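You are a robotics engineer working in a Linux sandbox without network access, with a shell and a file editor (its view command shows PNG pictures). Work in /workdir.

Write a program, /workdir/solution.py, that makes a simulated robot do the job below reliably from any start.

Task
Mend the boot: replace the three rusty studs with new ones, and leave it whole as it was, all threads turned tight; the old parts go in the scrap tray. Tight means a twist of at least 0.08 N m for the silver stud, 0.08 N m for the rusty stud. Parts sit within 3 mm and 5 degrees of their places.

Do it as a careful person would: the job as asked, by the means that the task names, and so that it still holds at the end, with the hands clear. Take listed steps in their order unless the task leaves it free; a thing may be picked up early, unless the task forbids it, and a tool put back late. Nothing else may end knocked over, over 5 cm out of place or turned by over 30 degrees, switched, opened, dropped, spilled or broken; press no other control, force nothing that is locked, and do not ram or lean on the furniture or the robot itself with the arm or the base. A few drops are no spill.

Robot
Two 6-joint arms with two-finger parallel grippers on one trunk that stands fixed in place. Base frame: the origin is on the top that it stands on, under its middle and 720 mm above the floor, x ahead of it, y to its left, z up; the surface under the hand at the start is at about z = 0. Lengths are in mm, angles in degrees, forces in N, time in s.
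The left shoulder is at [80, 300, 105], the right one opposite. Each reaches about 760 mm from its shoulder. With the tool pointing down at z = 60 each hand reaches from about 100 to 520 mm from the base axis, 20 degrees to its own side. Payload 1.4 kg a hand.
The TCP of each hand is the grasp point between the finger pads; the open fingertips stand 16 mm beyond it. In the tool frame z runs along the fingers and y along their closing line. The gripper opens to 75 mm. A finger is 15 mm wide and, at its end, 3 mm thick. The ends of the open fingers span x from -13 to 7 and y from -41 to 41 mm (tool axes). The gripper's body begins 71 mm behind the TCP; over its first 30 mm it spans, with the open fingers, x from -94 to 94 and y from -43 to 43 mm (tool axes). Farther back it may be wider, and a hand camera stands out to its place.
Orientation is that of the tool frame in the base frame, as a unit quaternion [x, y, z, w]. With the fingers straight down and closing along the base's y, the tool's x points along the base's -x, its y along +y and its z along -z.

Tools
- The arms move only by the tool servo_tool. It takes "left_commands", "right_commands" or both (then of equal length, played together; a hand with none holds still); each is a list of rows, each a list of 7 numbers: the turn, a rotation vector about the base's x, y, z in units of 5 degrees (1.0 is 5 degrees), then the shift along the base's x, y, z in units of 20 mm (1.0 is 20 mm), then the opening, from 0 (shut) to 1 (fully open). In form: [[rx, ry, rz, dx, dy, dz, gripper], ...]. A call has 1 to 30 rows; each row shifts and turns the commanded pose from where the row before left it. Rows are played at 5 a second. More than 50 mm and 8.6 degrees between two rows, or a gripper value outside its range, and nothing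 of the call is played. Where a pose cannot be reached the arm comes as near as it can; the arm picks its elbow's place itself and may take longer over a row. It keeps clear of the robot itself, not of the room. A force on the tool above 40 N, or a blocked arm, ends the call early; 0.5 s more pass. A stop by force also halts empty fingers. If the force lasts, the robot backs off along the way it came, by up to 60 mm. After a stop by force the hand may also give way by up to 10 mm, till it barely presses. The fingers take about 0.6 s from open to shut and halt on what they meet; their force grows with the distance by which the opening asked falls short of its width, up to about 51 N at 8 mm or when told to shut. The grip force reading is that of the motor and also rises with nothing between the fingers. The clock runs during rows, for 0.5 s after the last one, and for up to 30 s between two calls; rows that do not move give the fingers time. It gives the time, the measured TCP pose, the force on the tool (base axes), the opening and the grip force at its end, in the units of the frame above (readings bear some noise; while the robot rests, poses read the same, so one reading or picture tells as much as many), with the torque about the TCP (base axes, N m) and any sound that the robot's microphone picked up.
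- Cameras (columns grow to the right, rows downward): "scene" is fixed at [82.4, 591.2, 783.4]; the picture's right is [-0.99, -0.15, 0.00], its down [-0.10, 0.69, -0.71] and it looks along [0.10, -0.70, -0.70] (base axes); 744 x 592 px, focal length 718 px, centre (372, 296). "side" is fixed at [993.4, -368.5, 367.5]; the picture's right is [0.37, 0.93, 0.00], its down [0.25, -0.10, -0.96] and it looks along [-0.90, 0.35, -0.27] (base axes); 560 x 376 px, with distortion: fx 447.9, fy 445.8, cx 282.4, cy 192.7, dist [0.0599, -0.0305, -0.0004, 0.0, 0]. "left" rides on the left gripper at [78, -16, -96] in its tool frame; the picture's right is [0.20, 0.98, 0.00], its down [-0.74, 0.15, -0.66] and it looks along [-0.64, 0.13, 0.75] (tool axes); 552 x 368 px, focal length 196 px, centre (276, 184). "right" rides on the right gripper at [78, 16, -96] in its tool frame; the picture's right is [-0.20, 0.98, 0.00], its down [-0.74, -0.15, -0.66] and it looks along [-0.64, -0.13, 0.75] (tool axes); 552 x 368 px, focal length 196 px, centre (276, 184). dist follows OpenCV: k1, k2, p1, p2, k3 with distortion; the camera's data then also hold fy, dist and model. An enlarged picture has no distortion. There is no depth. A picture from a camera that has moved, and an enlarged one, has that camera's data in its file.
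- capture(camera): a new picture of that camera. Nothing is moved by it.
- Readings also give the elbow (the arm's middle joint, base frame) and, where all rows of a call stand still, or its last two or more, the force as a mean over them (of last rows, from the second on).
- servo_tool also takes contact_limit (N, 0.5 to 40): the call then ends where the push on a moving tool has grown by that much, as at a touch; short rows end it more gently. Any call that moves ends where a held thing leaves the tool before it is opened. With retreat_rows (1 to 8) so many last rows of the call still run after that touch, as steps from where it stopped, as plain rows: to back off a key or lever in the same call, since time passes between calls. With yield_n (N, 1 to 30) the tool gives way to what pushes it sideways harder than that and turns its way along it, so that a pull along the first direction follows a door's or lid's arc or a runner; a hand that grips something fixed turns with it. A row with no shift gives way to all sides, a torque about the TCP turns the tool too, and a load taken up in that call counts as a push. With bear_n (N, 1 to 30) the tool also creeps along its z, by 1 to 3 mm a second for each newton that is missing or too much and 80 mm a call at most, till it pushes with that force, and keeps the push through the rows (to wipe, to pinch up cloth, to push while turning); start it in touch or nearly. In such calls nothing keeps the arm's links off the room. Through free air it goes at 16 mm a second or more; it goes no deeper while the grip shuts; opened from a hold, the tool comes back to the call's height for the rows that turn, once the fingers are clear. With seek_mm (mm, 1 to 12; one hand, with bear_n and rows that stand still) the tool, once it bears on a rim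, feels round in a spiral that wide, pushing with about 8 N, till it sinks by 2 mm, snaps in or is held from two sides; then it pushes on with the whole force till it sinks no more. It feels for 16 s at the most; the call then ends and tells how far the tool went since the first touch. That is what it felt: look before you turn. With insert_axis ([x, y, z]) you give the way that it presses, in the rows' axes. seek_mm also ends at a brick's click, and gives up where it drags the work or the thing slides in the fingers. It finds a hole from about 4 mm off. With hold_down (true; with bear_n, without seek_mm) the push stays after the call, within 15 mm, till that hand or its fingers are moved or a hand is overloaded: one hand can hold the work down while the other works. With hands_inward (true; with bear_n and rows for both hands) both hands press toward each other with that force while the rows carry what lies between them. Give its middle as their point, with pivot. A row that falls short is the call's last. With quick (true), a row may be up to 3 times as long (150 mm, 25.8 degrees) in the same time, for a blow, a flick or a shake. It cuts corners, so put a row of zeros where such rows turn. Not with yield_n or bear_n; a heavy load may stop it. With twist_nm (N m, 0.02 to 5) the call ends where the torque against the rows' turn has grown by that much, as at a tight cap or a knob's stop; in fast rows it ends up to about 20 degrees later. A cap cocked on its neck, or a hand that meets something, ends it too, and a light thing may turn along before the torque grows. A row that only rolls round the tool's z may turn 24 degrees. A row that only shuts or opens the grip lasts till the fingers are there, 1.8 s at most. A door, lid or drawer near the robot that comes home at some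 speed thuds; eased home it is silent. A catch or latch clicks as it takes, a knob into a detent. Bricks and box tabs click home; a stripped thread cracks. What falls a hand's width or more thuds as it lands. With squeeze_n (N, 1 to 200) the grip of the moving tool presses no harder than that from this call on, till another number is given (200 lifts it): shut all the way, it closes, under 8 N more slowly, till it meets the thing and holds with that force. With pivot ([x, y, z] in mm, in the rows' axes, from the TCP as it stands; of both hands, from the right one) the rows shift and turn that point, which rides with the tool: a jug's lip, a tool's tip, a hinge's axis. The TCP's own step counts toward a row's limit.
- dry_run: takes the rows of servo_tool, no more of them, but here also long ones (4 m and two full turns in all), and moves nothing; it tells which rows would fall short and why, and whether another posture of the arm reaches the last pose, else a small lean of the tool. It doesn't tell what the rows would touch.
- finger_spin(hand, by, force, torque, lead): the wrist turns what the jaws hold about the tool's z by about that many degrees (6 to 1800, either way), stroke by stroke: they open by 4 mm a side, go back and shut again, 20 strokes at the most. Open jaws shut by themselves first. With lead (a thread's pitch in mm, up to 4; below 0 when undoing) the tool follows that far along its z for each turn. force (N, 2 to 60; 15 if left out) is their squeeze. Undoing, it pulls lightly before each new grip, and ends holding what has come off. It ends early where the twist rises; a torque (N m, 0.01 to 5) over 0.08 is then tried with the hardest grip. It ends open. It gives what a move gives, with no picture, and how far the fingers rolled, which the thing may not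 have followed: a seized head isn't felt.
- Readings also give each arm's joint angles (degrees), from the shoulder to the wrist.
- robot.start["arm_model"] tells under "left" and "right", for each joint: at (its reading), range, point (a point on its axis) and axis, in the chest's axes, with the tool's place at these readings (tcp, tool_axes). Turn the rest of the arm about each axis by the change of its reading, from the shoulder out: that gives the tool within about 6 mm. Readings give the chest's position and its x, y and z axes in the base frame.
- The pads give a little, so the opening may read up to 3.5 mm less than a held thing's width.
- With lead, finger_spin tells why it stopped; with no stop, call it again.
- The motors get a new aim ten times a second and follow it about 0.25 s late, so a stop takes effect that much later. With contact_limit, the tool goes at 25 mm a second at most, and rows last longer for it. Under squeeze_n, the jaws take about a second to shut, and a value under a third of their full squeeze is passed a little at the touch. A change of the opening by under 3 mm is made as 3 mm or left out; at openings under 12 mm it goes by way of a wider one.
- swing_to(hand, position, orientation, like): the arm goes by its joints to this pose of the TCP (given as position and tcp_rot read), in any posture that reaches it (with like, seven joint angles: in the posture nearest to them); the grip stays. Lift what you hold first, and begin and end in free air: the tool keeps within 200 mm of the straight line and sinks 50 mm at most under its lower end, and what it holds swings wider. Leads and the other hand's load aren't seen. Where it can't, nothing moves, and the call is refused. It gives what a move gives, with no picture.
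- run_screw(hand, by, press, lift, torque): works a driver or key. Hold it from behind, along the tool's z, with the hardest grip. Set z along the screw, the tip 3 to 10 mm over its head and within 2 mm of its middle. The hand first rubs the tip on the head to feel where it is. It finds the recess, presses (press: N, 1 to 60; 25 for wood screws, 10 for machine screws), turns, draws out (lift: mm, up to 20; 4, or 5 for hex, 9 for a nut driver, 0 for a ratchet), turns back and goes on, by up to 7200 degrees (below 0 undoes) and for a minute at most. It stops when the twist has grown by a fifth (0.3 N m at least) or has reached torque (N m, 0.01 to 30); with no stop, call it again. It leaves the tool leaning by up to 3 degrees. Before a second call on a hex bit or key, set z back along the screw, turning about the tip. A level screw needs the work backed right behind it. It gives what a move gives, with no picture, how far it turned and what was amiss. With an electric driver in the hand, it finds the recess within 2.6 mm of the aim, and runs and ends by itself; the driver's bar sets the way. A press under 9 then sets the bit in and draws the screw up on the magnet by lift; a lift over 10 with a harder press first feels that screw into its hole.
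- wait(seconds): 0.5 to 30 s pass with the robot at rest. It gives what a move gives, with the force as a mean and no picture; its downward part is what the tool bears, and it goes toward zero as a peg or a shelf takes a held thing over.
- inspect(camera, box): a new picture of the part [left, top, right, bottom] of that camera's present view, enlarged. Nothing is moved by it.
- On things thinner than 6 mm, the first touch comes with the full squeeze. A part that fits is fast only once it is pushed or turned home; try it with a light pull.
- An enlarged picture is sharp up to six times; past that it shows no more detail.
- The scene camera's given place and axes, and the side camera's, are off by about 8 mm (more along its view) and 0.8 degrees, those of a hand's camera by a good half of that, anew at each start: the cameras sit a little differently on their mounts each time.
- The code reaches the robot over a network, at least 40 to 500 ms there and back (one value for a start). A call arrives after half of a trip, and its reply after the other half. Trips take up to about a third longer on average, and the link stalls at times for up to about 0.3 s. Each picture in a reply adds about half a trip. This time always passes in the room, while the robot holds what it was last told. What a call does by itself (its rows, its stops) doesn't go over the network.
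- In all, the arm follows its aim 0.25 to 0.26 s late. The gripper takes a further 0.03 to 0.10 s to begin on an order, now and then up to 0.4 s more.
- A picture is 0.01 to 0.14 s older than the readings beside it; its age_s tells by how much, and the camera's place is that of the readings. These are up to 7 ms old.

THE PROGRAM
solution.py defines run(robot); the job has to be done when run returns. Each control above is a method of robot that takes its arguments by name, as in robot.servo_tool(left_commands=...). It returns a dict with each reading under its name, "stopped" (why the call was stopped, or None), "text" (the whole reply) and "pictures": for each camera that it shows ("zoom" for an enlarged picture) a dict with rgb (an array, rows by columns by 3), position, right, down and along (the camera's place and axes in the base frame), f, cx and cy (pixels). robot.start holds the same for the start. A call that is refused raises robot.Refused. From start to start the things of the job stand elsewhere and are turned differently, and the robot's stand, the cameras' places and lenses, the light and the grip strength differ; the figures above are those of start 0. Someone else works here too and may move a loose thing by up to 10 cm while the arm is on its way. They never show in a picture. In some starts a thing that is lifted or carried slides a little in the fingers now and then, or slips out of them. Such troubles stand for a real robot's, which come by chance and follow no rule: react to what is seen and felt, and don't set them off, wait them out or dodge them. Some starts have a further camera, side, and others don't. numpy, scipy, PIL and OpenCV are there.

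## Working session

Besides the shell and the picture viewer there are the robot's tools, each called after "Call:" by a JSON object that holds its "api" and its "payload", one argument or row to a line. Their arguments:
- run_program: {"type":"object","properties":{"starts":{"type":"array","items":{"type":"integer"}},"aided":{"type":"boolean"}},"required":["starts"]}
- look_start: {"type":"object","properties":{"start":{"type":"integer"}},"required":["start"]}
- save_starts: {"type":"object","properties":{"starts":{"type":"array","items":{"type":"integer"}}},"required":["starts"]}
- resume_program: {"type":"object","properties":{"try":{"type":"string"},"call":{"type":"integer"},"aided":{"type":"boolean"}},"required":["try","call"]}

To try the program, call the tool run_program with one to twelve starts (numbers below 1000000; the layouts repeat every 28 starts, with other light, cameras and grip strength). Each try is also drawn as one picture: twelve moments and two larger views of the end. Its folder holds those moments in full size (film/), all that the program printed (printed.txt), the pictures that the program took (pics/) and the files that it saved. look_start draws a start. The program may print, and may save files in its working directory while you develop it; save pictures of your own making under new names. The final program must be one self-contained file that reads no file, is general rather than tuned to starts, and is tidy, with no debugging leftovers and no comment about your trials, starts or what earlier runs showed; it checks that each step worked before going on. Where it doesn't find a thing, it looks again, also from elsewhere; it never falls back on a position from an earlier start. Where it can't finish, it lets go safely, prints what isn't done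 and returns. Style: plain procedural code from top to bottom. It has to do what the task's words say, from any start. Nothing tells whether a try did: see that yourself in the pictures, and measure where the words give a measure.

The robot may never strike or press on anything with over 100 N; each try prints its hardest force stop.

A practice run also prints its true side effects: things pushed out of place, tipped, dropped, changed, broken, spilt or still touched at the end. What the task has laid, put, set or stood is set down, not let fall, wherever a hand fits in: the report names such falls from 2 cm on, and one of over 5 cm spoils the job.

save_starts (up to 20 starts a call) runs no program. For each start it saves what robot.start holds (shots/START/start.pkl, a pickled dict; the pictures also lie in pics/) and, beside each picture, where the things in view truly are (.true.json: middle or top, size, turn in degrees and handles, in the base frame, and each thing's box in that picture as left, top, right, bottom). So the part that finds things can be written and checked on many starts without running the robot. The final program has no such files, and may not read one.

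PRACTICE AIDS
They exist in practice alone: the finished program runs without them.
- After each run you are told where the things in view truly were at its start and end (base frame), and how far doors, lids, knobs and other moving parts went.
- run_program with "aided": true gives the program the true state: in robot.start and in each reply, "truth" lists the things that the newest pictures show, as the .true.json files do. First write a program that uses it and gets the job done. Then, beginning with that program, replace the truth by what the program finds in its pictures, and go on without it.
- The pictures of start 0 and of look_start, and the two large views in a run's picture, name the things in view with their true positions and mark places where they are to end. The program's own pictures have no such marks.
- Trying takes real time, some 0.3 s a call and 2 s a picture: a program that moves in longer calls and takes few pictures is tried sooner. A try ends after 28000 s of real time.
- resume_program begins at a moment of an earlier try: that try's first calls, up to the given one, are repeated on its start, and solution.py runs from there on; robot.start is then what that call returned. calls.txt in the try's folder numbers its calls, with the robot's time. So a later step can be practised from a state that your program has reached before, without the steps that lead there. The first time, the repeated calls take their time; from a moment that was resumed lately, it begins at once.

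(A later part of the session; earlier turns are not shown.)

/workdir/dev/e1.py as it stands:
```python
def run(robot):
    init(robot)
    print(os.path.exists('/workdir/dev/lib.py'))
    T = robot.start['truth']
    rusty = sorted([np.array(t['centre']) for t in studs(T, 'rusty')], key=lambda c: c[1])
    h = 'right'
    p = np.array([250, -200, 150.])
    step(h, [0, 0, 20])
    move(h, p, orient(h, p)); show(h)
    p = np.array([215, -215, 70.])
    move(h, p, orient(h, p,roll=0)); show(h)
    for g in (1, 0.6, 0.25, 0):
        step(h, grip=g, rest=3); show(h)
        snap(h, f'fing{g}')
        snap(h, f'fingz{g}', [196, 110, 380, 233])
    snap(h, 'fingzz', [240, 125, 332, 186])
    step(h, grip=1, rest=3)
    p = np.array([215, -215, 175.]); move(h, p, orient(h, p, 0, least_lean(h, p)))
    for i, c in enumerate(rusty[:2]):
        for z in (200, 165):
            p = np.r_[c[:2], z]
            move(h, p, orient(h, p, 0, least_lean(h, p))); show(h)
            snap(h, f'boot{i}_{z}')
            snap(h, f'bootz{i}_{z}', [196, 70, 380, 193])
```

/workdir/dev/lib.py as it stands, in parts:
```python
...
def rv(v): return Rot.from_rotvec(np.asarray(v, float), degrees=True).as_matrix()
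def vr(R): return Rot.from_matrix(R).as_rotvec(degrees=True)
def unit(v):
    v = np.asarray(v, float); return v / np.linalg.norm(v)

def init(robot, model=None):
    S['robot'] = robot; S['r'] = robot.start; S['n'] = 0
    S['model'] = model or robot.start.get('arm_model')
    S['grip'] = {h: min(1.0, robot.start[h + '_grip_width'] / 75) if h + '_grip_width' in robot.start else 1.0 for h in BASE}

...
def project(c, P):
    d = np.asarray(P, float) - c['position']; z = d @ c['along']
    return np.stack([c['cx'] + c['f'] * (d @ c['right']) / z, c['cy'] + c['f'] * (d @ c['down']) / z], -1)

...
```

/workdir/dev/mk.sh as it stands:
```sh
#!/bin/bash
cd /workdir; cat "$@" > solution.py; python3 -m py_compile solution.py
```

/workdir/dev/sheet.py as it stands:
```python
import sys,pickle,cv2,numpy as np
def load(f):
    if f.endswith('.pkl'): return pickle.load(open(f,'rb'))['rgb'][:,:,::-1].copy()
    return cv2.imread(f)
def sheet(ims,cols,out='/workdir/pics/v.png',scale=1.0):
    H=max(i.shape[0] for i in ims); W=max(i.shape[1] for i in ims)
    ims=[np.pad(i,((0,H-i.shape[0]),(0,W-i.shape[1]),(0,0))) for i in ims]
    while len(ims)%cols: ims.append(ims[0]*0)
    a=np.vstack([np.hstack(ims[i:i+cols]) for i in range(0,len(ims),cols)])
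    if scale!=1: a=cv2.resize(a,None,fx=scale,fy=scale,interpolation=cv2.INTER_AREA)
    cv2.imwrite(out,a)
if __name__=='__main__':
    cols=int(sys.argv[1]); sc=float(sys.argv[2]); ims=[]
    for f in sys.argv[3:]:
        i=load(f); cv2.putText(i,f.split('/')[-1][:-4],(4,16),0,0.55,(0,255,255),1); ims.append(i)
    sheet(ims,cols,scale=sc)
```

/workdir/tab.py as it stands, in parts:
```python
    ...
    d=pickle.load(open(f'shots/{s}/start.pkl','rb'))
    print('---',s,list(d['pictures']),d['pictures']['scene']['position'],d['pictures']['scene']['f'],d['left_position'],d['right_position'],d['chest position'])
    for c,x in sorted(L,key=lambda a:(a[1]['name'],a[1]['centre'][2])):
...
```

Call:
{"api": "run_program", "payload": {
  "starts": [3],
  "aided": true
}}

```text
start 3: the program crashed; ended at 13 s after 14 calls; force stops 0; side effects: none; picture: runs/007_start3/film.png
truly, at the start (base frame, mm): football boot middle [196.0, 57.0, 57.0], turned -86.0 degrees; silver stud middle [232.0, -287.0, 9.0], turned 91.0 degrees; silver stud middle [212.0, 157.0, 120.0], turned -86.0 degrees; silver stud middle [168.0, 31.0, 120.0], turned -86.0 degrees; silver stud middle [228.0, -115.0, 9.0], turned -60.0 degrees; silver stud middle [340.0, -369.0, 9.0], turned 179.0 degrees; silver stud middle [227.0, -22.0, 120.0], turned -86.0 degrees; rusty stud middle [169.0, 154.0, 120.0], turned -86.0 degrees; rusty stud middle [228.0, 35.0, 120.0], turned -86.0 degrees; rusty stud middle [175.0, -26.0, 120.0], turned -86.0 degrees; scrap tray top [430.0, -236.0, 12.0], turned -88.0 degrees; black right sandal middle [416.0, 360.0, 40.0], turned 136.0 degrees; scrap tray middle [430.0, -236.0, 19.0], turned -88.0 degrees; stud board middle [390.0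, -237.0, 9.0], turned -88.0 degrees; pale blue toothbrush middle [415.0, 191.0, 7.0], turned 95.0 degrees; cream brush cup middle [310.0, -470.0, 48.0], turned -90.0 degrees
truly, at the end (base frame, mm): football boot middle [196.0, 57.0, 57.0], turned -86.0 degrees; silver stud middle [232.0, -287.0, 9.0], turned 91.0 degrees; silver stud middle [212.0, 157.0, 120.0], turned -86.0 degrees; silver stud middle [168.0, 31.0, 120.0], turned -86.0 degrees; silver stud middle [228.0, -115.0, 9.0], turned -60.0 degrees; silver stud middle [340.0, -369.0, 9.0], turned 179.0 degrees; silver stud middle [227.0, -22.0, 120.0], turned -86.0 degrees; rusty stud middle [169.0, 154.0, 120.0], turned -86.0 degrees; rusty stud middle [228.0, 35.0, 120.0], turned -86.0 degrees; rusty stud middle [175.0, -26.0, 120.0], turned -86.0 degrees; scrap tray top [430.0, -236.0, 12.0], turned -88.0 degrees; black right sandal middle [416.0, 360.0, 40.0], turned 136.0 degrees; pale blue toothbrush middle [415.0, 191.0, 7.0], turned 95.0 degrees; yellow hand brush middle [520.0, 162.0, 12.0], turned -73.0 degrees; steel pump dish middle [630.0, 342.0, 95.0], slid to -0.0 (shut 0.0, open 6.0); steel pump collar middle [630.0, 342.0, 48.0], turned -81.0 degrees
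truly, parts that move: steel pump dish slides from 0 (shut) to 6 (open) mm: -0 at the start, -0 to -0 on the way, -0 at the end
[ 51. -12.   0. 132. -30. 165.  43.] 1.6253917728538763e-13
 t 6.4 [ 400.1 -119.5  260.9] z [ 0.914 -0.406  0.006] yaw -114.3 F [0.2, 0.3, 1.3] T [-0.04, 0.02, 0.07] w 0.0 46.4 q [51.5, -11.7, 0.0, 132.3, -31.8, 165.4, 42.1] None
 t 12.4 [ 353.6 -113.6  242.6] z [ 0.962 -0.075  0.262] yaw -159.2 F [1.6, 0.1, 0.6] T [-0.18, 0.13, -0.01] w 75.0 0.1 q [57.9, -10.6, 0.0, 154.0, -83.8, 148.8, -19.6] None
Traceback (most recent call last):
  File "solution.py", line 126, in run
    k = min([i for i in range(1, n) if st[i,4] > 40], key=lambda i: np.linalg.norm(cen[i]-u0)); u = cen[k]
ValueError: min() iterable argument is empty
```

```bash
cd /workdir/runs/007_start3; python3 - <<'E'
import pickle,cv2,numpy as np,sys
sys.path.insert(0,'/workdir/dev')
from lib import *
from sheet import sheet
ims=[]
for f,(w,sc,gs) in (('fside',(110,6,10)),('fside2',(330,2,50))):
    c=pickle.load(open(f+'.pkl','rb')); r=c['reading']; p=np.array(r['right_position']); R=Rot.from_quat(r['right_tcp_rot']).as_matrix()
    xs=np.arange(-0.65*w,0.35*w,1/sc); zs=np.arange(-0.72*w,0.28*w,1/sc)
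    X,Z=np.meshgrid(xs,zs); P=p+X[...,None]*R[:,0]+Z[...,None]*R[:,2]
    u=project(c,P).astype(np.float32)
    im=cv2.remap(c['rgb'][:,:,::-1].copy(),u[...,0],u[...,1],cv2.INTER_LINEAR)
    im=(255*(im/255.)**0.7).astype(np.uint8)
    for x in range(-300,300,gs):
        i=int((x-xs[0])*sc); cv2.line(im,(i,0),(i,999),(0,200,200) if x else (0,0,255),1); cv2.putText(im,str(x),(i+2,12),0,0.4,(0,255,255))
        i=int((x-zs[0])*sc); cv2.line(im,(0,i),(999,i),(0,200,200) if x else (0,0,255),1); cv2.putText(im,str(x),(2,i-2),0,0.4,(0,255,255))
    ims.append(im)
sheet(ims,2)
E
```

```text
(no output)
```

View /workdir/pics/v.png

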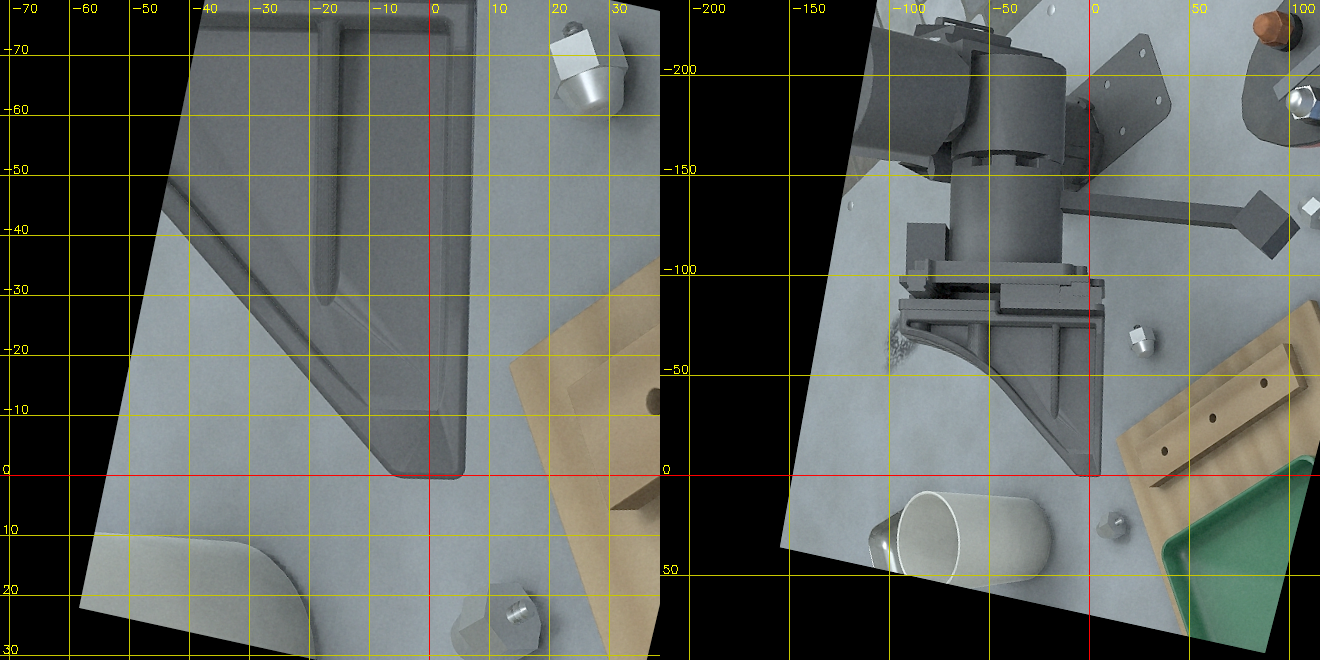

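```bash
cd /workdir
cat > dev/vis.py <<'E'

HEX_R = 17 / np.sqrt(3)
DOME = np.array([[8.0, 9.0], [5.6, 16.0], [5.1, 17.0], [4.2, 17.9], [3.0, 18.55], [1.5, 18.92], [0.0, 19.0]])

def resample(poly, step, closed=False, trim=0.0):
    """Points and tangents along a polyline."""
    poly = np.asarray(poly, float)
    if closed: poly = np.vstack([poly, poly[:1]])
    d = np.diff(poly, axis=0); L = np.linalg.norm(d, axis=1); keep = L > 1e-6
    d, L, a = d[keep], L[keep], poly[:-1][keep]
    s0 = np.r_[0, np.cumsum(L)]; n = max(1, int(round((s0[-1] - 2 * trim) / step)))
    s = trim + (np.arange(n) + 0.5) * (s0[-1] - 2 * trim) / n; i = np.clip(np.searchsorted(s0, s) - 1, 0, len(L) - 1)
    T = d[i] / L[i, None]
    return np.c_[a[i] + T * (s - s0[i])[:, None], T]

def ring(r, z, n=24, c=(0, 0)):
    a = np.arange(n) * 2 * np.pi / n
    return np.c_[c[0] + r * np.cos(a), c[1] + r * np.sin(a), np.full(n, z), -np.sin(a), np.cos(a), np.zeros(n)]

def lathe_outline(profile, eye, step):
    """Outline of a convex turned body, seen from eye."""
    v = unit(eye - [0, 0, profile[:, 1].mean()]); e1 = unit(np.cross(v, [0.013, 0.007, 1])); e2 = np.cross(v, e1)
    a = (np.arange(48) + 0.5) * np.pi / 24
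    n = np.cos(a)[:, None] * e1 + np.sin(a)[:, None] * e2 + v * profile[:, 0].max() / np.linalg.norm(eye) * 0.8
    rho = np.hypot(n[:, 0], n[:, 1]) + 1e-9
    k = np.argmax(rho[:, None] * profile[:, 0] + n[:, 2:] * profile[:, 1], 1)
    return resample(np.c_[n[:, :2] / rho[:, None] * profile[k, :1], profile[k, 1]], step, True)

HEX_N = np.array([[np.cos(a), np.sin(a)] for a in np.radians([30, 90, 150])])

def in_stud(P, round_hex=False):
    r = np.hypot(P[..., 0], P[..., 1]); z = P[..., 2]
    side = r < HEX_R if round_hex else np.abs(P[..., :2] @ HEX_N.T).max(-1) < 8.42
    return (side & (z > 0.08) & (z < 8.92)) | ((z > 8.9) & (z < 18.9) & (r < np.interp(z, DOME[:, 1], DOME[:, 0]) - 0.25)) | ((z > -5.9) & (z < 0.1) & (r < 2.3))

def seen(E, eye, inside, far=28.0):
    d = eye - E[:, :3]; d /= np.linalg.norm(d, axis=1)[:, None]
    t = np.geomspace(0.7, far, 14)
    return E[~inside(E[:, None, :3] + t[:, None] * d[:, None]).any(1)]

def hex_edges(step):
    c = np.array([[HEX_R * np.cos(a), HEX_R * np.sin(a)] for a in np.radians(np.arange(7) * 60)])
    L = [[[*c[i], z], [*c[i + 1], z]] for i in range(6) for z in (0, 9)] + [[[*c[i], 0], [*c[i], 9]] for i in range(6)]
    return np.vstack([resample(l, step, trim=0.6) for l in L])

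HEX_E = hex_edges(1.5)
SHANK = np.array([[2.5, 0.0], [2.5, -6.0]])

def stud_edges(eye, shank=True):
    parts = [HEX_E, lathe_outline(DOME, eye, 1.5)]
    if shank: parts.append(lathe_outline(SHANK, eye, 1.2))
    return seen(np.vstack(parts), eye, in_stud)

def place(E, p, R): return np.c_[E[:, :3] @ R.T + p, E[:, 3:] @ R.T]

def gradients(pic, blur=0.9):
    key = ('grad', blur)
    if key not in pic:
        im = cv2.GaussianBlur(np.sqrt(pic['rgb'].astype(np.float32) + 6) * 10, (0, 0), blur)
        pic[key] = cv2.Sobel(im, cv2.CV_32F, 1, 0, scale=0.125), cv2.Sobel(im, cv2.CV_32F, 0, 1, scale=0.125)
    return pic[key]

def normals(pic, E):
    u = project(pic, E[:, :3]); t = project(pic, E[:, :3] + 0.1 * E[:, 3:]) - u
    t /= np.linalg.norm(t, axis=1)[:, None] + 1e-9
    return u, np.c_[-t[:, 1], t[:, 0]]

def strength(pic, uv, n, blur=0.9):
    """Contrast across edges with normals n at the pixels uv (points by samples by 2)."""
    gx, gy = gradients(pic, blur); m = (uv - 0.5).astype(np.float32)
    a = cv2.remap(gx, m[..., 0], m[..., 1], cv2.INTER_LINEAR); b = cv2.remap(gy, m[..., 0], m[..., 1], cv2.INTER_LINEAR)
    nx, ny = n[:, 0, None, None], n[:, 1, None, None]
    across = np.sqrt(((a * nx + b * ny) ** 2).mean(-1)); along = np.sqrt(((b * nx - a * ny) ** 2).mean(-1))
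    return np.maximum(across - 0.7 * along, 0)

def usable(pic, E):
    H, W = pic['rgb'].shape[:2]
    E = E[(E[:, :3] - pic['position']) @ pic['along'] > 15]; u = project(pic, E[:, :3])
    ok = (u[:, 0] > 3) & (u[:, 0] < W - 3) & (u[:, 1] > 3) & (u[:, 1] < H - 3)
    if 'hidden' in pic: ok[ok] = pic['hidden'][u[ok, 1].astype(int), u[ok, 0].astype(int)] == 0
    return E[ok]

def nearest_edges(pic, E, reach):
    u, n = normals(pic, E); s = np.arange(-reach, reach + 0.1, 0.5)
    g = strength(pic, u[:, None] + s[:, None] * n[:, None], n)
    peak = np.zeros_like(g, bool); peak[:, 1:-1] = (g[:, 1:-1] >= g[:, :-2]) & (g[:, 1:-1] > g[:, 2:])
    val = peak * g / (g + 2.5) * np.exp(-0.5 * (s / (0.7 * reach)) ** 2)
    k = np.clip(val.argmax(1), 1, len(s) - 2); i = np.arange(len(E))
    a, b, c = g[i, k - 1], g[i, k], g[i, k + 1]
    off = s[k] + 0.5 * np.clip((a - c) / (2 * (a - 2 * b + c) - 1e-6), -1, 1)
    w = np.where(val.max(1) > 0, b ** 2 / (b ** 2 + 1.0), 0)
    return u + off[:, None] * n, n, w, off

def fit(pics, model, p, R, reaches, sigma=(30, 30, 30, 10, 10, 10), prior=None, axes=np.eye(3)):
    """Refines the pose (p, R) of a model, whose visible edges model(eye) gives in its own frame."""
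    p0, R0 = prior or (p, R); sigma = np.asarray(sigma, float)
    for reach in reaches:
        rows = []
        for pic in pics:
            E = usable(pic, place(model(R.T @ (pic['position'] - p)), p, R))
            if len(E) < 6: continue
            goal, n, w, off = nearest_edges(pic, E, reach)
            d = E[:, :3] - pic['position']; z = d @ pic['along']; u = project(pic, E[:, :3])
            g = (pic['f'] * (n[:, :1] * pic['right'] + n[:, 1:] * pic['down']) - (n * (u - [pic['cx'], pic['cy']])).sum(1)[:, None] * pic['along']) / z[:, None]
            rows.append(np.c_[g @ axes, np.radians(np.cross(E[:, :3] - p, g)) @ axes, off, w])
        if not rows: return p, R, 0.0, np.zeros((6, 6))
        rows = np.vstack(rows); J, off, w = rows[:, :6], rows[:, 6], rows[:, 7]
        e0 = np.r_[(p0 - p) @ axes, vr(R0 @ R.T) @ axes]; x = np.zeros(6); c = max(0.6, 0.3 * reach)
        for it in range(5):
            ww = w / (1 + ((off - J @ x) / c) ** 2) ** 2 / (4 * c * c)
            A = J.T @ (J * ww[:, None])
            x = np.linalg.solve(A + np.diag(sigma ** -2), J.T @ (ww * off) + e0 / sigma ** 2)
        p = p + axes @ x[:3]; R = rv(axes @ x[3:]) @ R
    return p, R, float(np.mean(w * np.exp(-0.5 * ((off - J @ x) / 0.8) ** 2))), A

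def draw(pic, E, im=None, col=(0, 255, 0), k=1):
    if im is None:
        im = (255 * (pic['rgb'][:, :, ::-1] / 255.) ** 0.75).astype(np.uint8)
        if k != 1: im = cv2.resize(im, None, fx=k, fy=k, interpolation=cv2.INTER_CUBIC)
    for u in project(pic, usable(pic, E)[:, :3]) * k: cv2.circle(im, (int(u[0]), int(u[1])), 1 if k > 1 else 0, col, -1)
    return im
E
cat > dev/h.py <<'E'
import sys; sys.path.insert(0,'/workdir/dev')
from sheet import sheet
exec(open('/workdir/dev/lib.py').read()); exec(open('/workdir/dev/vis.py').read())
np.set_printoptions(precision=2,suppress=True,linewidth=170)
def L(f): return pickle.load(open(f,'rb'))
SITES=np.array([[-98.5,-21.5],[-98.5,21.5],[24.5,-30],[24.5,30],[81.5,-26],[81.5,26]])
def rustmask(rgb):
    im=rgb.astype(float); return ((im[...,0]>1.6*im[...,1])&(im[...,1]>1.2*im[...,2])&(im[...,0]>45)).astype(np.uint8)
E
cat > dev/t1.py <<'E'
from h import *
def model(eye):
    return np.vstack([place(stud_edges(eye-[x,y,6],False),[x,y,6],np.eye(3)) for x,y in SITES])
ims=[]
for f,c,yaw in (('006_start1',[153,-22,108],-106),('007_start3',[196,57,108],-86)):
    pic=L(f'/workdir/runs/{f}/boot.pkl'); p=np.array(c,float); R=rv([0,0,yaw])
    n,lab,st,cen=cv2.connectedComponentsWithStats(rustmask(pic['rgb'])); cen=cen[1:][st[1:,4]>150]
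    u=project(pic,np.c_[SITES[[0,3,4]],[14]*3]@R.T+p); d=np.mean([min(cen-x,key=np.linalg.norm) for x in u],0)
    z=(p-pic['position'])@pic['along']; p=p+(d[0]*pic['right']+d[1]*pic['down'])*z/pic['f']
    p,R,q,A=fit([pic],model,p,R,[8,6,4,3,2,2,2],sigma=(30,30,30,1,1,2)); print(p,vr(R),q)
    xs=np.arange(-145,145,0.2); ys=np.arange(-58,58,0.2); X,Y=np.meshgrid(xs,ys)
    u=(project(pic,p+X[...,None]*R[:,0]+Y[...,None]*R[:,1])-0.5).astype(np.float32)
    im=cv2.remap(pic['rgb'][:,:,::-1].copy(),u[...,0],u[...,1],cv2.INTER_CUBIC); im=(255*(im/255.)**0.7).astype(np.uint8)
    for x in range(-140,141,20): i=int((x+145)*5); cv2.line(im,(i,280),(i,300),(0,255,255)); cv2.putText(im,str(x),(i-10,278),0,0.4,(0,255,255))
    ims.append(im); pickle.dump((p,R),open(f'/workdir/runs/{f}/bootpose.pkl','wb'))
sheet(ims,1)
E
cd dev; python3 t1.py
```

```text
[176.12 -16.28 112.83] [   0.19    0.35 -105.97] 0.3847351476059191
[190.9   63.08 103.12] [ -0.14  -0.49 -86.57] 0.4692582217587525
```

View /workdir/pics/v.png

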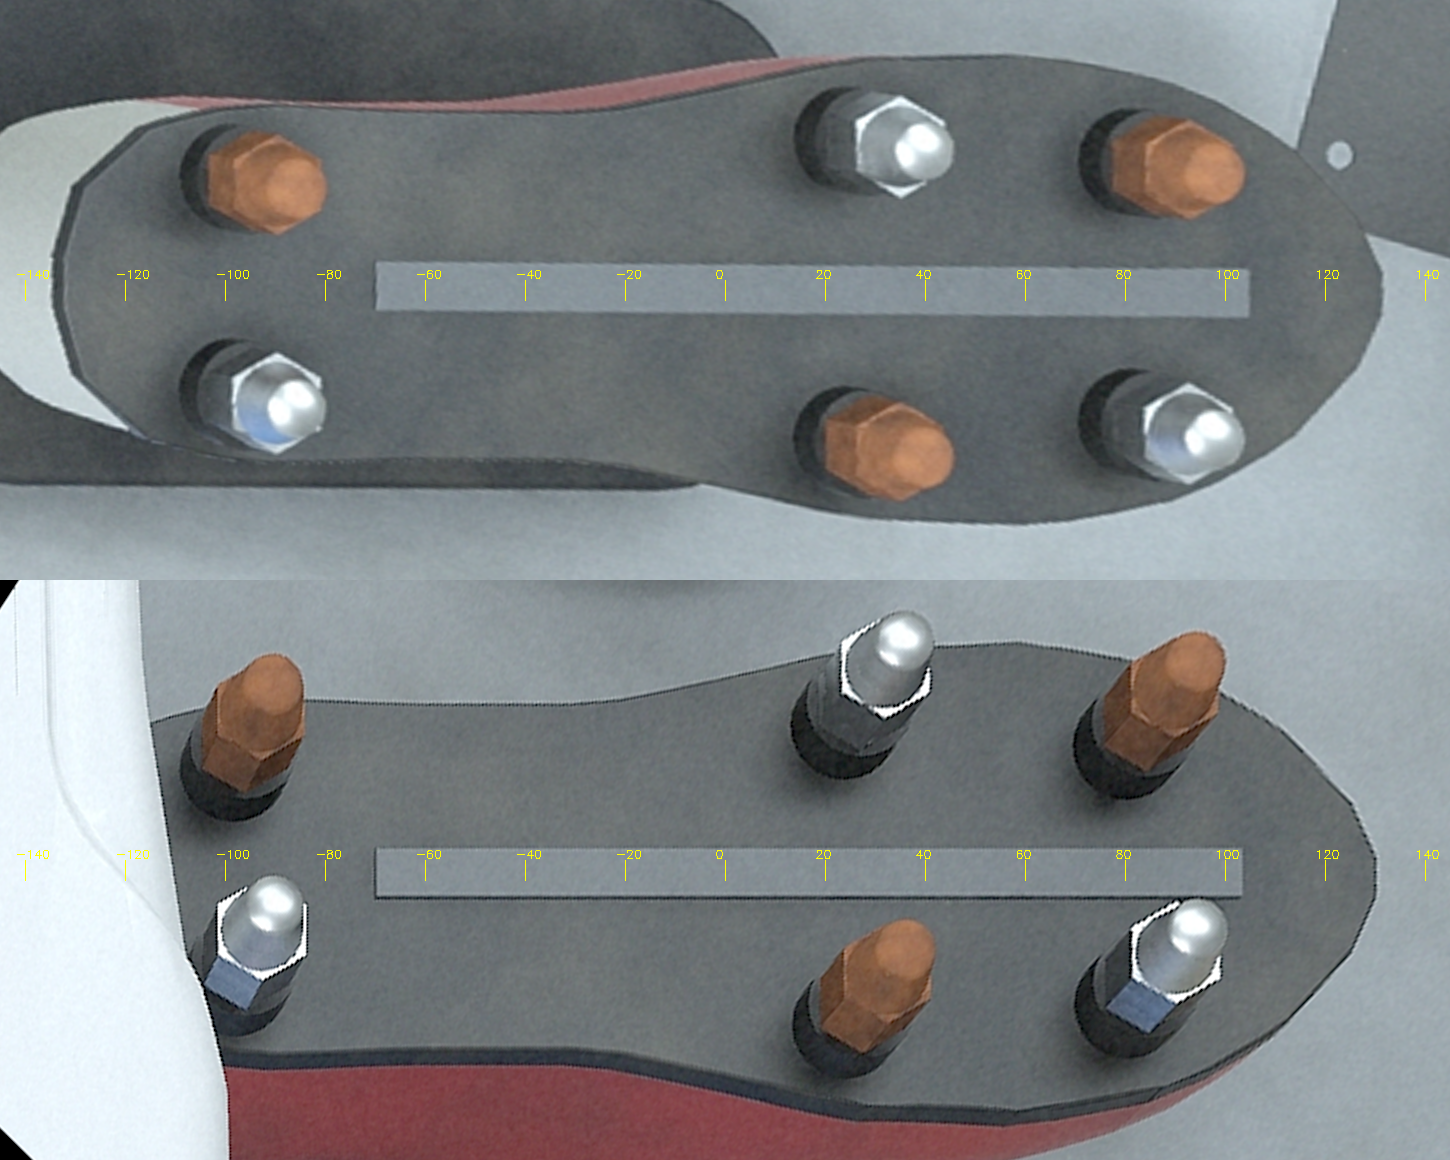

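```bash
cd /workdir/dev; cat > t2.py <<'E'
from h import *
import h as H
G=dict(
 half=np.array([[-132.5,3],[-129,19.5],[-117.6,31],[-105,34.6],[-93,35.4],[-60,34],[-30,33.4],[-21,34.4],[0,38.6],[25,44.2],[59,46],[81,42.6],[100,36],[111.5,28.8],[125.6,14],[130.5,3.]]),
 sites=np.array([[-98.5,21.5],[24.5,30],[81.5,26]]), misc=np.array([4.5,-70,104,5,0.6,10.5,6.0]),
 dome=np.array([8.0,5.6,16.0,19.0,8.9]))
def dome_of(d):
    r0,r1,z1,zt,_=d; a=np.radians([0,18,36,54,72,90])
    return np.vstack([[r0,9],np.c_[r1*np.cos(a),z1+(zt-z1)*np.sin(a)]])
def parts(G,eye):
    H.DOME=dome_of(G['dome']); th,x0,x1,w,hs,br,bh=G['misc']
    S6=np.array([[x,s*y] for x,y in G['sites'] for s in (-1,1)])
    out=np.vstack([G['half']*[1,-1],G['half'][::-1]]); n=len(out); P=[]
    t=np.linspace(0.1,0.9,5)[:,None]
    for i in range(n):
        a,b=out[i],out[(i+1)%n]; T=unit(b-a); seg=np.c_[a+t*(b-a),np.zeros(5),np.tile(np.r_[T,0],(5,1))]
        P.append(seg); P.append(seg-[0,0,th,0,0,0])
    nout=sum(len(x) for x in P)
    st=np.array([[x0,-w],[x1,-w],[x1,w],[x0,w]])
    for i in range(4):
        a,b=st[i],st[(i+1)%4]; m=40 if i%2==0 else 4; t=((np.arange(m)+0.5)/m)[:,None]
        P.append(np.c_[a+t*(b-a),np.full(m,hs),np.tile(np.r_[unit(b-a),0],(m,1))])
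    R30=rv([0,0,30])
    for c in S6:
        o=np.r_[c,bh]; e=R30.T@(eye-o)
        P+=[ring(br,0,30,c),ring(br,bh,30,c),place(HEX_E,o,R30)]
        v=unit(e-[0,0,14]); e1=unit(np.cross(v,[0,0,1])); e2=np.cross(v,e1); a=(np.arange(36)+0.5)*np.pi/18
        nn=np.cos(a)[:,None]*e1+np.sin(a)[:,None]*e2+v*6/np.linalg.norm(e); rho=np.hypot(nn[:,0],nn[:,1]); D=H.DOME
        k=np.argmax(rho[:,None]*D[:,0]+nn[:,2:]*D[:,1],1); Q=np.c_[nn[:,:2]/rho[:,None]*D[k,:1],D[k,1]]
        Q2=np.roll(Q,-1,0); T=Q2-Q; T/=np.linalg.norm(T,axis=1)[:,None]
        P.append(place(np.c_[(Q+Q2)/2,T],o,R30))
    E=np.vstack(P)
    def inside(X):
        r=np.zeros(X.shape[:-1],bool)
        for c in S6:
            Y=(X-np.r_[c,bh])@R30; r|=in_stud(Y)|((np.hypot(Y[...,0],Y[...,1])<br-0.15)&(Y[...,2]<-0.05)&(Y[...,2]>-bh))
        r|=(X[...,2]<-0.05)&(X[...,2]>-th-20)&(np.abs(X[...,1])<np.interp(X[...,0],G['half'][:,0],G['half'][:,1],left=-1,right=-1)-0.1)
        return r
    return E,inside
def model(eye):
    E,ins=parts(G,eye); return seen(E,eye,ins,40)
views=[]
for f in ('006_start1','007_start3'):
    views.append([[L(f'/workdir/runs/{f}/boot.pkl')],*L(f'/workdir/runs/{f}/bootpose.pkl')])
views[0][0]+=[L(f'/workdir/runs/006_start1/rusty{i}.pkl') for i in (0,2)]
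from scipy.optimize import least_squares
for tag,pts in (('0_200',{4:(293,108),3:(279,173),5:(248,139),2:(328,149),1:(333,216)}),('0_165',{4:(296,139),3:(281,212),5:(245,172),2:(336,186),1:(342,264)}),('1_200',{3:(292,105),5:(240,40),2:(365,47),0:(406,158)}),('1_165',{3:(295,136),5:(238,66),2:(377,74),0:(423,194)})):
    pic=L(f'/workdir/runs/005_start0/boot{tag}.pkl'); z=L(f'/workdir/runs/005_start0/bootz{tag}.pkl')
    for c in (pic,z):
        m=np.zeros(c['rgb'].shape[:2],np.uint8)
        for poly in ([(219,158),(229,168),(240,280),(360,280),(340,140),(345,133),(400,195),(510,255),(460,368),(95,368),(100,310),(175,225)],):
            q=(np.array(poly)-[276,184])*c['f']/196.1+[c['cx'],c['cy']]; cv2.fillPoly(m,[q.astype(np.int32)],1)
        c['hidden']=cv2.dilate(m,np.ones((7,7)))
    p0=np.array([147,11,108.]); R0=rv([0,0,-83]); X=np.c_[SITES[list(pts)],[15]*len(pts)]
    s=least_squares(lambda x:np.r_[(project(pic,X@(rv(x[3:])@R0).T+p0+x[:3])-list(pts.values())).ravel(),x*0.02],np.zeros(6))
    views.append([[pic,z],p0+s.x[:3],rv(s.x[3:])@R0])
keys=[('half',(i,1)) for i in range(2,14)]+[('half',(i,0)) for i in (0,1,14,15)]+[('sites',(i,j)) for i in range(3) for j in range(2)]+[('misc',(i,)) for i in range(7)]+[('dome',(i,)) for i in range(4)]
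for rnd,reach in enumerate([5,4,3,3,2.5,2,2,2]):
    Js=[];offs=[];ws=[]
    for vi,v in enumerate(views):
        v[1],v[2],q,A=fit(v[0],model,v[1],v[2],[reach,reach],sigma=(30,30,30,10,10,10))
        p,R=v[1:]
        if rnd==7: print(p,vr(R),round(q,2))
        for pic in v[0]:
            eye=R.T@(pic['position']-p); E,ins=parts(G,eye); idx=np.arange(len(E))
            Ev=seen(np.c_[E,idx],eye,ins,40); W=np.c_[place(Ev[:,:6],p,R),Ev[:,6]]; W=usable(pic,W); idx=W[:,6].astype(int)
            goal,n,w,off=nearest_edges(pic,W[:,:6],reach); u=project(pic,W[:,:3]); J=np.zeros((len(W),len(keys)+6*len(views)))
            for k,(a,i) in enumerate(keys):
                G[a][i]+=0.01; E2=parts(G,eye)[0][idx]; G[a][i]-=0.01
                J[:,k]=np.clip(((project(pic,E2[:,:3]@R.T+p)-u)*n).sum(1)/0.01,-15,15)
            for k in range(6):
                x=np.zeros(6); x[k]=0.01
                J[:,len(keys)+6*vi+k]=((project(pic,(W[:,:3]-p)@rv(x[3:]).T+p+x[:3])-u)*n).sum(1)/0.01
            Js.append(J);offs.append(off);ws.append(w)
    J=np.vstack(Js);off=np.concatenate(offs);w=np.concatenate(ws); x=np.zeros(J.shape[1])
    reg=np.r_[[(300 if a=='sites' or (a,i)==('misc',(6,)) else 3) for a,i in keys],[0.1]*6*len(views)]
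    for it in range(5):
        ww=w/(1+((off-J@x)/max(0.6,0.3*reach))**2)**2; x=np.linalg.solve(J.T@(J*ww[:,None])+np.diag(reg),J.T@(ww*off))
    for k,(a,i) in enumerate(keys): G[a][i]+=x[k]
for k in G: print(k,np.round(G[k],2).tolist())
ims=[]
for v,j,k in ((views[5],1,2),(views[3],1,2),(views[3],0,2),(views[4],0,2)):
    pic=v[0][j]; ims.append(draw(pic,place(model(v[2].T@(pic['position']-v[1])),v[1],v[2]),k=k)[:600,200:900])
sheet(ims,2)
pickle.dump([(v[1],v[2]) for v in views],open('/tmp/views.pkl','wb'))
E
time python3 t2.py
```

```text
[176.06 -11.89 119.73] [   1.1     0.08 -105.45] 0.7
[191.99  63.64 103.37] [  0.34   0.14 -87.01] 0.73
[125.52  13.37 121.37] [  1.17   3.66 -81.16] 0.71
[126.65  11.88 121.33] [  0.75   3.87 -81.49] 0.69
[129.49  12.65 119.39] [  1.55   3.66 -81.4 ] 0.7
[129.21  11.59 119.33] [  1.18   3.85 -81.44] 0.67
half [[-131.91, 3.0], [-127.86, 19.5], [-117.6, 30.23], [-105.0, 33.32], [-93.0, 35.52], [-60.0, 34.49], [-30.0, 34.54], [-21.0, 35.2], [0.0, 39.5], [25.0, 45.35], [59.0, 46.71], [81.0, 43.75], [100.0, 37.23], [111.5, 30.33], [127.3, 14.0], [131.89, 3.0]]
sites [[-98.2, 21.36], [24.4, 29.82], [81.19, 25.85]]
misc [5.82, -70.19, 103.76, 4.73, 1.09, 10.73, 7.0]
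dome [7.92, 6.1, 15.51, 18.42, 8.9]
real	0m10.065s
user	0m11.002s
sys	0m0.150s
```

View /workdir/pics/v.png

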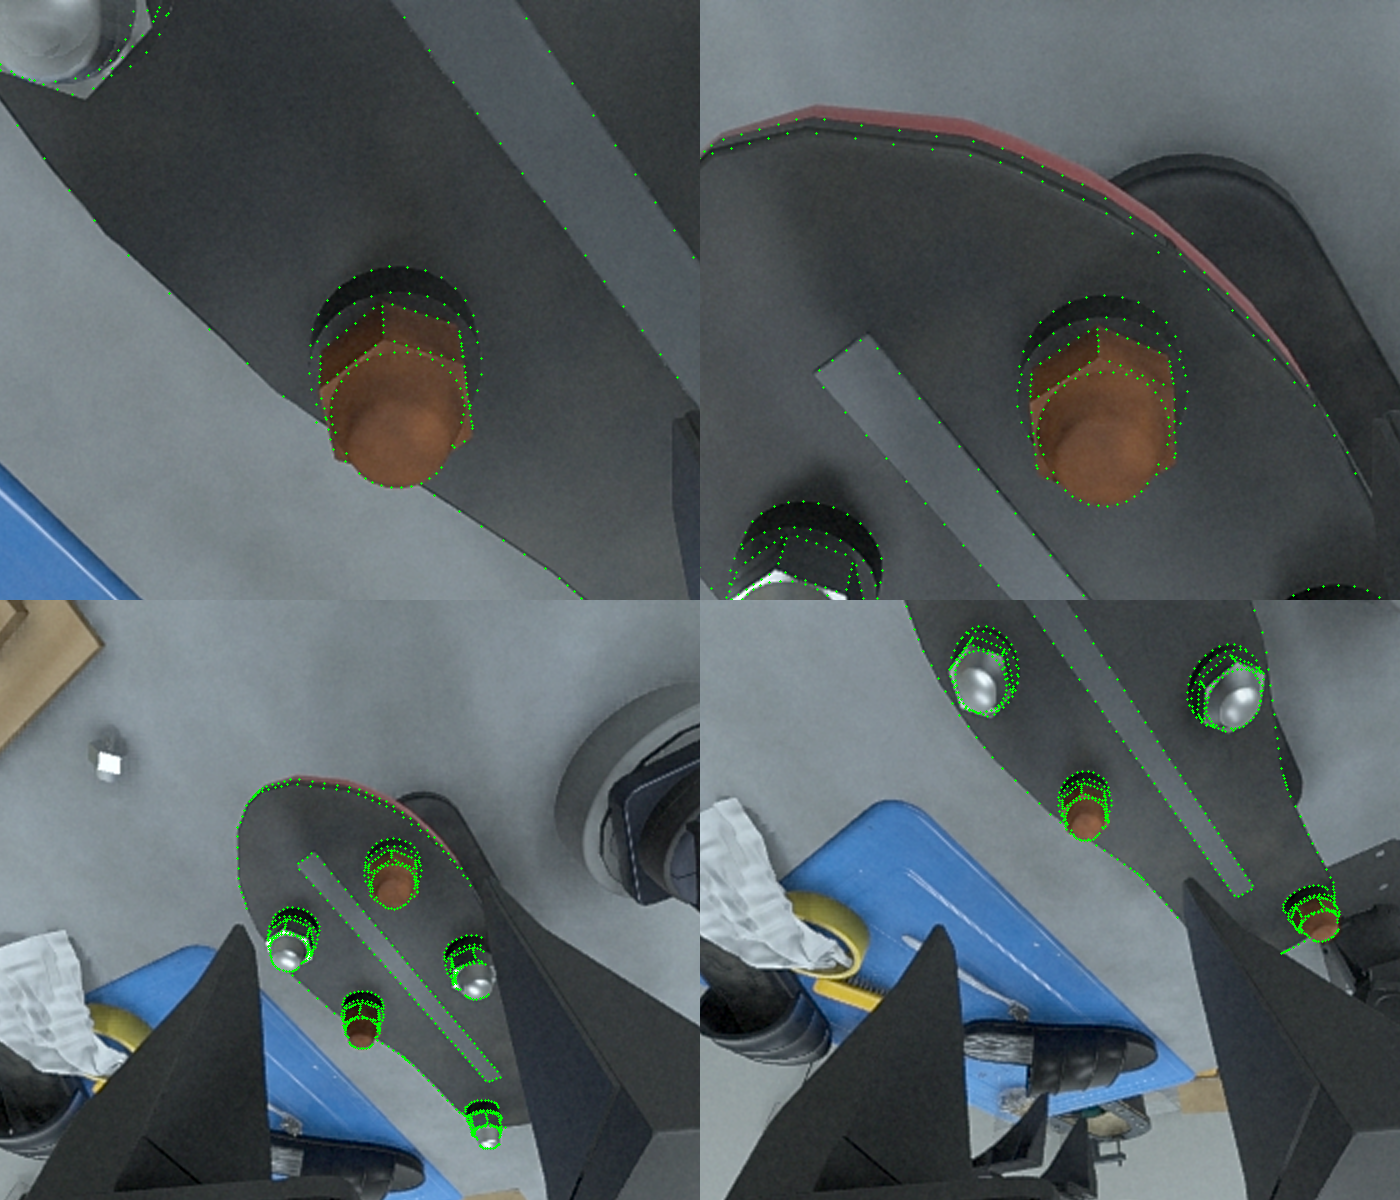

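```bash
cd /workdir/dev; cat > t3.py <<'E'
from h import *
from scipy.optimize import least_squares
# dark-finger boundary points in pictures of known opening -> finger shape + camera shift
pics=[L(f'/workdir/runs/005_start0/fingz{g}.pkl') for g in ('1','0.6','0.25','0')]
def tool(pic,h='right'):
    r=pic['reading']; return np.array(r[h+'_position']),Rot.from_quat(r[h+'_tcp_rot']).as_matrix(),r[h+'_grip_width']
F=dict(t0=2.2,t1=6.0,z1=-4.,t2=16.,xb=-6.,sl=0.87,xf2=6.,yin=0.)
def edges(F,w,eye):
    P=[]
    for s in (-1,1):
        def seg(a,b,n): 
            a=np.array([a[0],s*(w/2+a[1]),a[2]]); b=np.array([b[0],s*(w/2+b[1]),b[2]]); t=((np.arange(n)+0.5)/n)[:,None]
            return np.c_[a+t*(b-a),np.tile(unit(b-a),(n,1))]
        outer=s*eye[1]>w/2+10
        if not outer: P+=[seg([6,F['t0'],15],[6,F['t1'],F['z1']],14),seg([6,F['t1'],F['z1']],[6,F['t2'],-22],12)]
        P.append(seg([6,0.5,16],[6,F['t0']-0.4,16],3))
        if w>5:
            if s*eye[1]<w/2-12: P+=[seg([5,0,16],[F['xb']+1,0,16],8),seg([F['xb']-1,0,16-1/F['sl']],[F['xb']-28*F['sl'],F['yin'],-12],20)]
            elif s*eye[1]>w/2: P+=[seg([6,0,15],[F['xf2'],F['yin'],-22],20)]
    return np.vstack(P)
x=np.array([0,0,0,0,0,0.]); keys=list(F)
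# start: shift from closed tip
p,R,w=tool(pics[3]); print(project(pics[3],p+R@[6,0,16]), 'seen', (np.array([279.5,151])-[276,184])*pics[3]['f']/196.1+[pics[3]['cx'],pics[3]['cy']])
x[:3]=R.T@((6.2*pics[3]['right']-6.3*pics[3]['down'])*133/196)
def world(pic,F,x):
    p,R,w=tool(pic); return place(place(edges(F,w,R.T@(pic['position']-p)),x[:3],rv(x[3:])),p,R)
for reach in (14,12,9,7,5,4,3,2,2,2):
    M=[]
    for pic in pics:
        E=world(pic,F,x); goal,n,w,off=nearest_edges(pic,E,reach); u=project(pic,E[:,:3]); w*=(u[:,1]<364)&(u[:,0]>3)&(u[:,0]<548); M.append((goal,n,w))
    f0=np.array([F[k] for k in keys])
    def res(v):
        F2=dict(zip(keys,v[6:])); return np.r_[np.concatenate([np.sqrt(w)*((project(pic,world(pic,F2,v[:6])[:,:3])-g)*n).sum(1) for pic,(g,n,w) in zip(pics,M)]),v[3:6]*3,(v[6:]-f0)*(3 if reach>8 else 0.3)]
    s=least_squares(res,np.r_[x,f0],loss='soft_l1',f_scale=max(0.5,reach/5)); x=s.x[:6]; F=dict(zip(keys,s.x[6:]))
print(x,{k:round(v,2) for k,v in F.items()},np.median(abs(s.fun)))
sheet([draw(pic,world(pic,F,x),k=2)[120:620,:1104] for pic in pics[:3]],1,scale=0.8)
E
python3 t3.py
```

```text
[234.97 139.95] seen [250.57 122.67]
[ 8.57  4.72 -8.03 -0.38  0.   -0.48] {'t0': np.float64(2.96), 't1': np.float64(7.68), 'z1': np.float64(-11.01), 't2': np.float64(12.2), 'xb': np.float64(-6.0), 'sl': np.float64(0.88), 'xf2': np.float64(10.25), 'yin': np.float64(0.78)} 0.2360309701072228
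```

View /workdir/pics/v.png

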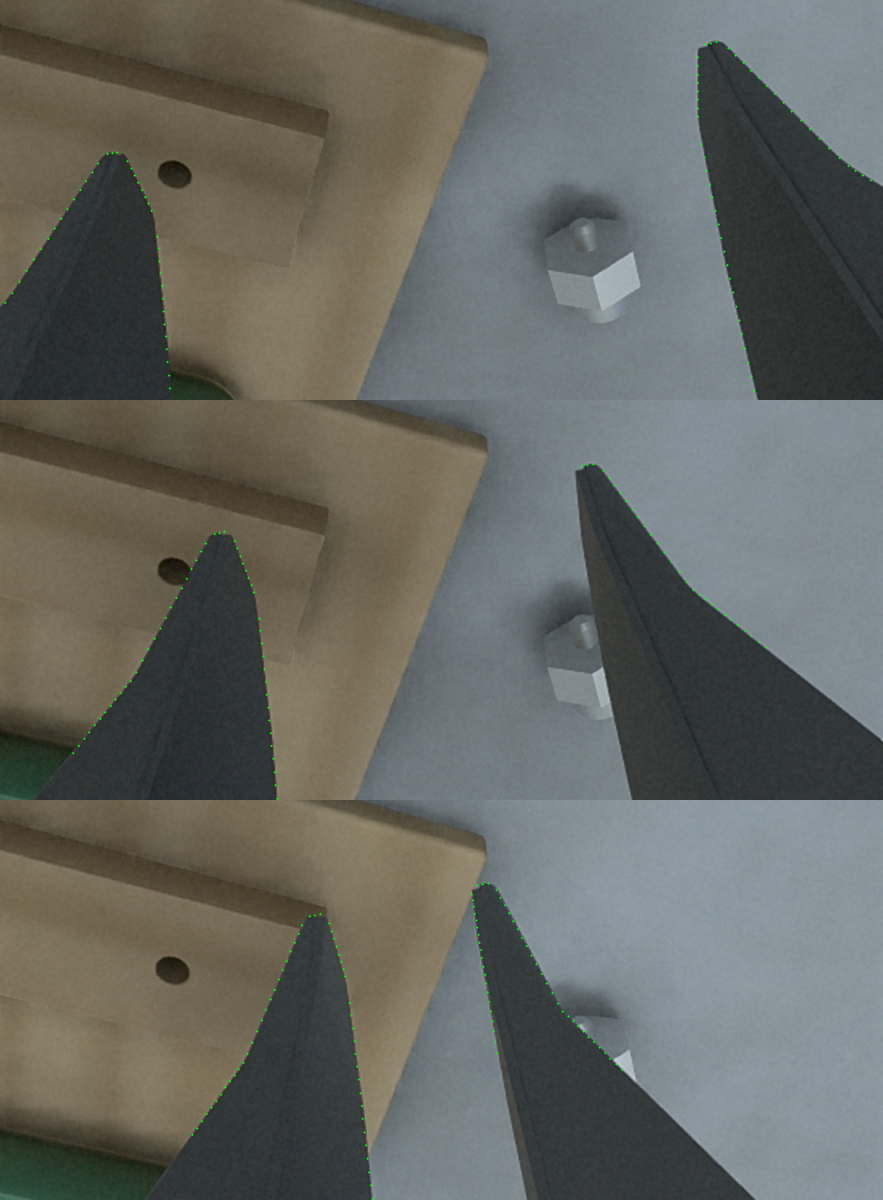

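```bash
cd /workdir/dev; python3 - <<'E'
s=open('vis.py').read()
s=s.replace("DOME = np.array([[8.0, 9.0], [5.6, 16.0], [5.1, 17.0], [4.2, 17.9], [3.0, 18.55], [1.5, 18.92], [0.0, 19.0]])",
"DOME = np.array([[7.95, 9.0], [6.1, 15.5], [5.8, 16.4], [4.95, 17.25], [3.6, 17.95], [1.9, 18.4], [0.0, 18.55]])")
s+='''
def search(pic, E, shifts, blur):
    """How well the edges E fit the picture under each of the shifts."""
    u, n = normals(pic, E); H, W = pic['rgb'].shape[:2]; out = []
    for part in np.array_split(shifts, len(shifts) // 4000 + 1):
        uv = project(pic, E[:, None, :3] + part); g = strength(pic, uv, n, blur) * blur
        g = g / (g + 2.5)
        if 'hidden' in pic:
            g[pic['hidden'][np.clip(uv[..., 1], 0, H - 1).astype(int), np.clip(uv[..., 0], 0, W - 1).astype(int)] > 0] = 0.1
        out.append(g.mean(0))
    return np.concatenate(out)

def grid(axes, spans, steps):
    g = np.meshgrid(*[np.arange(-int(s / d), int(s / d) + 1) * d for s, d in zip(spans, steps)])
    return np.stack([x.ravel() for x in g], 1) @ np.asarray(axes)

def finger_edges(width):
    lines = [[[6, 3.0, 15], [6, 7.7, -11]], [[6, 7.7, -11], [6, 12.2, -22]], [[6, 0.5, 16], [6, 2.6, 16]], [[5, 0, 16], [-5, 0, 16]], [[-7, 0, 14.9], [-30.6, 0.8, -12]]]
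    return np.vstack([resample((np.array(l) + [0, width / 2, 0]) * [1, s, 1], 1.0) for l in lines for s in (-1, 1)])

def find_fingers(pic, p, R, width):
    E = finger_edges(width); px = 130 / pic['f']; step = max(0.5, 1.2 * px)
    shifts = grid([pic['right'], pic['down'], pic['along']], [14, 14, 22], [step, step, 2.5])
    s = search(pic, place(E[::2], p, R), shifts, step / px)
    return fit([pic], lambda eye: E, p + shifts[s.argmax()], R, [5, 3, 2, 2], sigma=(12, 12, 12, 0.4, 0.4, 0.4), prior=(p, R))
'''
open('vis.py','w').write(s)
E
cat > t4.py <<'E'
from h import *
out={'left':[],'right':[]}
for s in range(28):
    d=L(f'/workdir/shots/{s}/start.pkl')
    for h in out:
        p=np.array(d[h+'_position']); R=Rot.from_quat(d[h+'_tcp_rot']).as_matrix()
        p2,R2,q,A=find_fingers(d['pictures'][h],p,R,75)
        out[h].append(np.r_[R.T@(p2-p),vr(R.T@R2),q])
for h in out:
    a=np.array(out[h]); print(h,a[:,6]); a=a[a[:,6]>0.6]; print(len(a),a.mean(0),a.std(0),abs(a).max(0))
print(out['right'][0])
E
time python3 t4.py
```

```text
left [0.84 0.88 0.85 0.82 0.86 0.84 0.83 0.84 0.76 0.89 0.93 0.81 0.83 0.74 0.91 0.83 0.74 0.77 0.88 0.83 0.82 0.89 0.82 0.87 0.79 0.92 0.82 0.88]
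28 [ 0.13 -0.52 -2.39  0.1  -0.09 -0.05  0.84] [5.21 4.05 5.95 0.16 0.06 0.1  0.05] [12.67 11.54 20.3   0.43  0.2   0.3   0.93]
right [0.93 0.88 0.9  0.88 0.76 0.88 0.84 0.92 0.89 0.9  0.66 0.93 0.82 0.85 0.82 0.89 0.89 0.9  0.92 0.77 0.84 0.83 0.91 0.95 0.75 0.82 0.89 0.7 ]
28 [ 0.44  0.38 -0.5  -0.04 -0.1   0.08  0.85] [3.6  2.67 3.95 0.13 0.09 0.08 0.07] [8.82 5.56 8.91 0.27 0.21 0.22 0.95]
[ 8.82  5.32 -8.11 -0.01 -0.18 -0.11  0.93]
real	0m7.320s
user	0m7.232s
sys	0m0.785s
```

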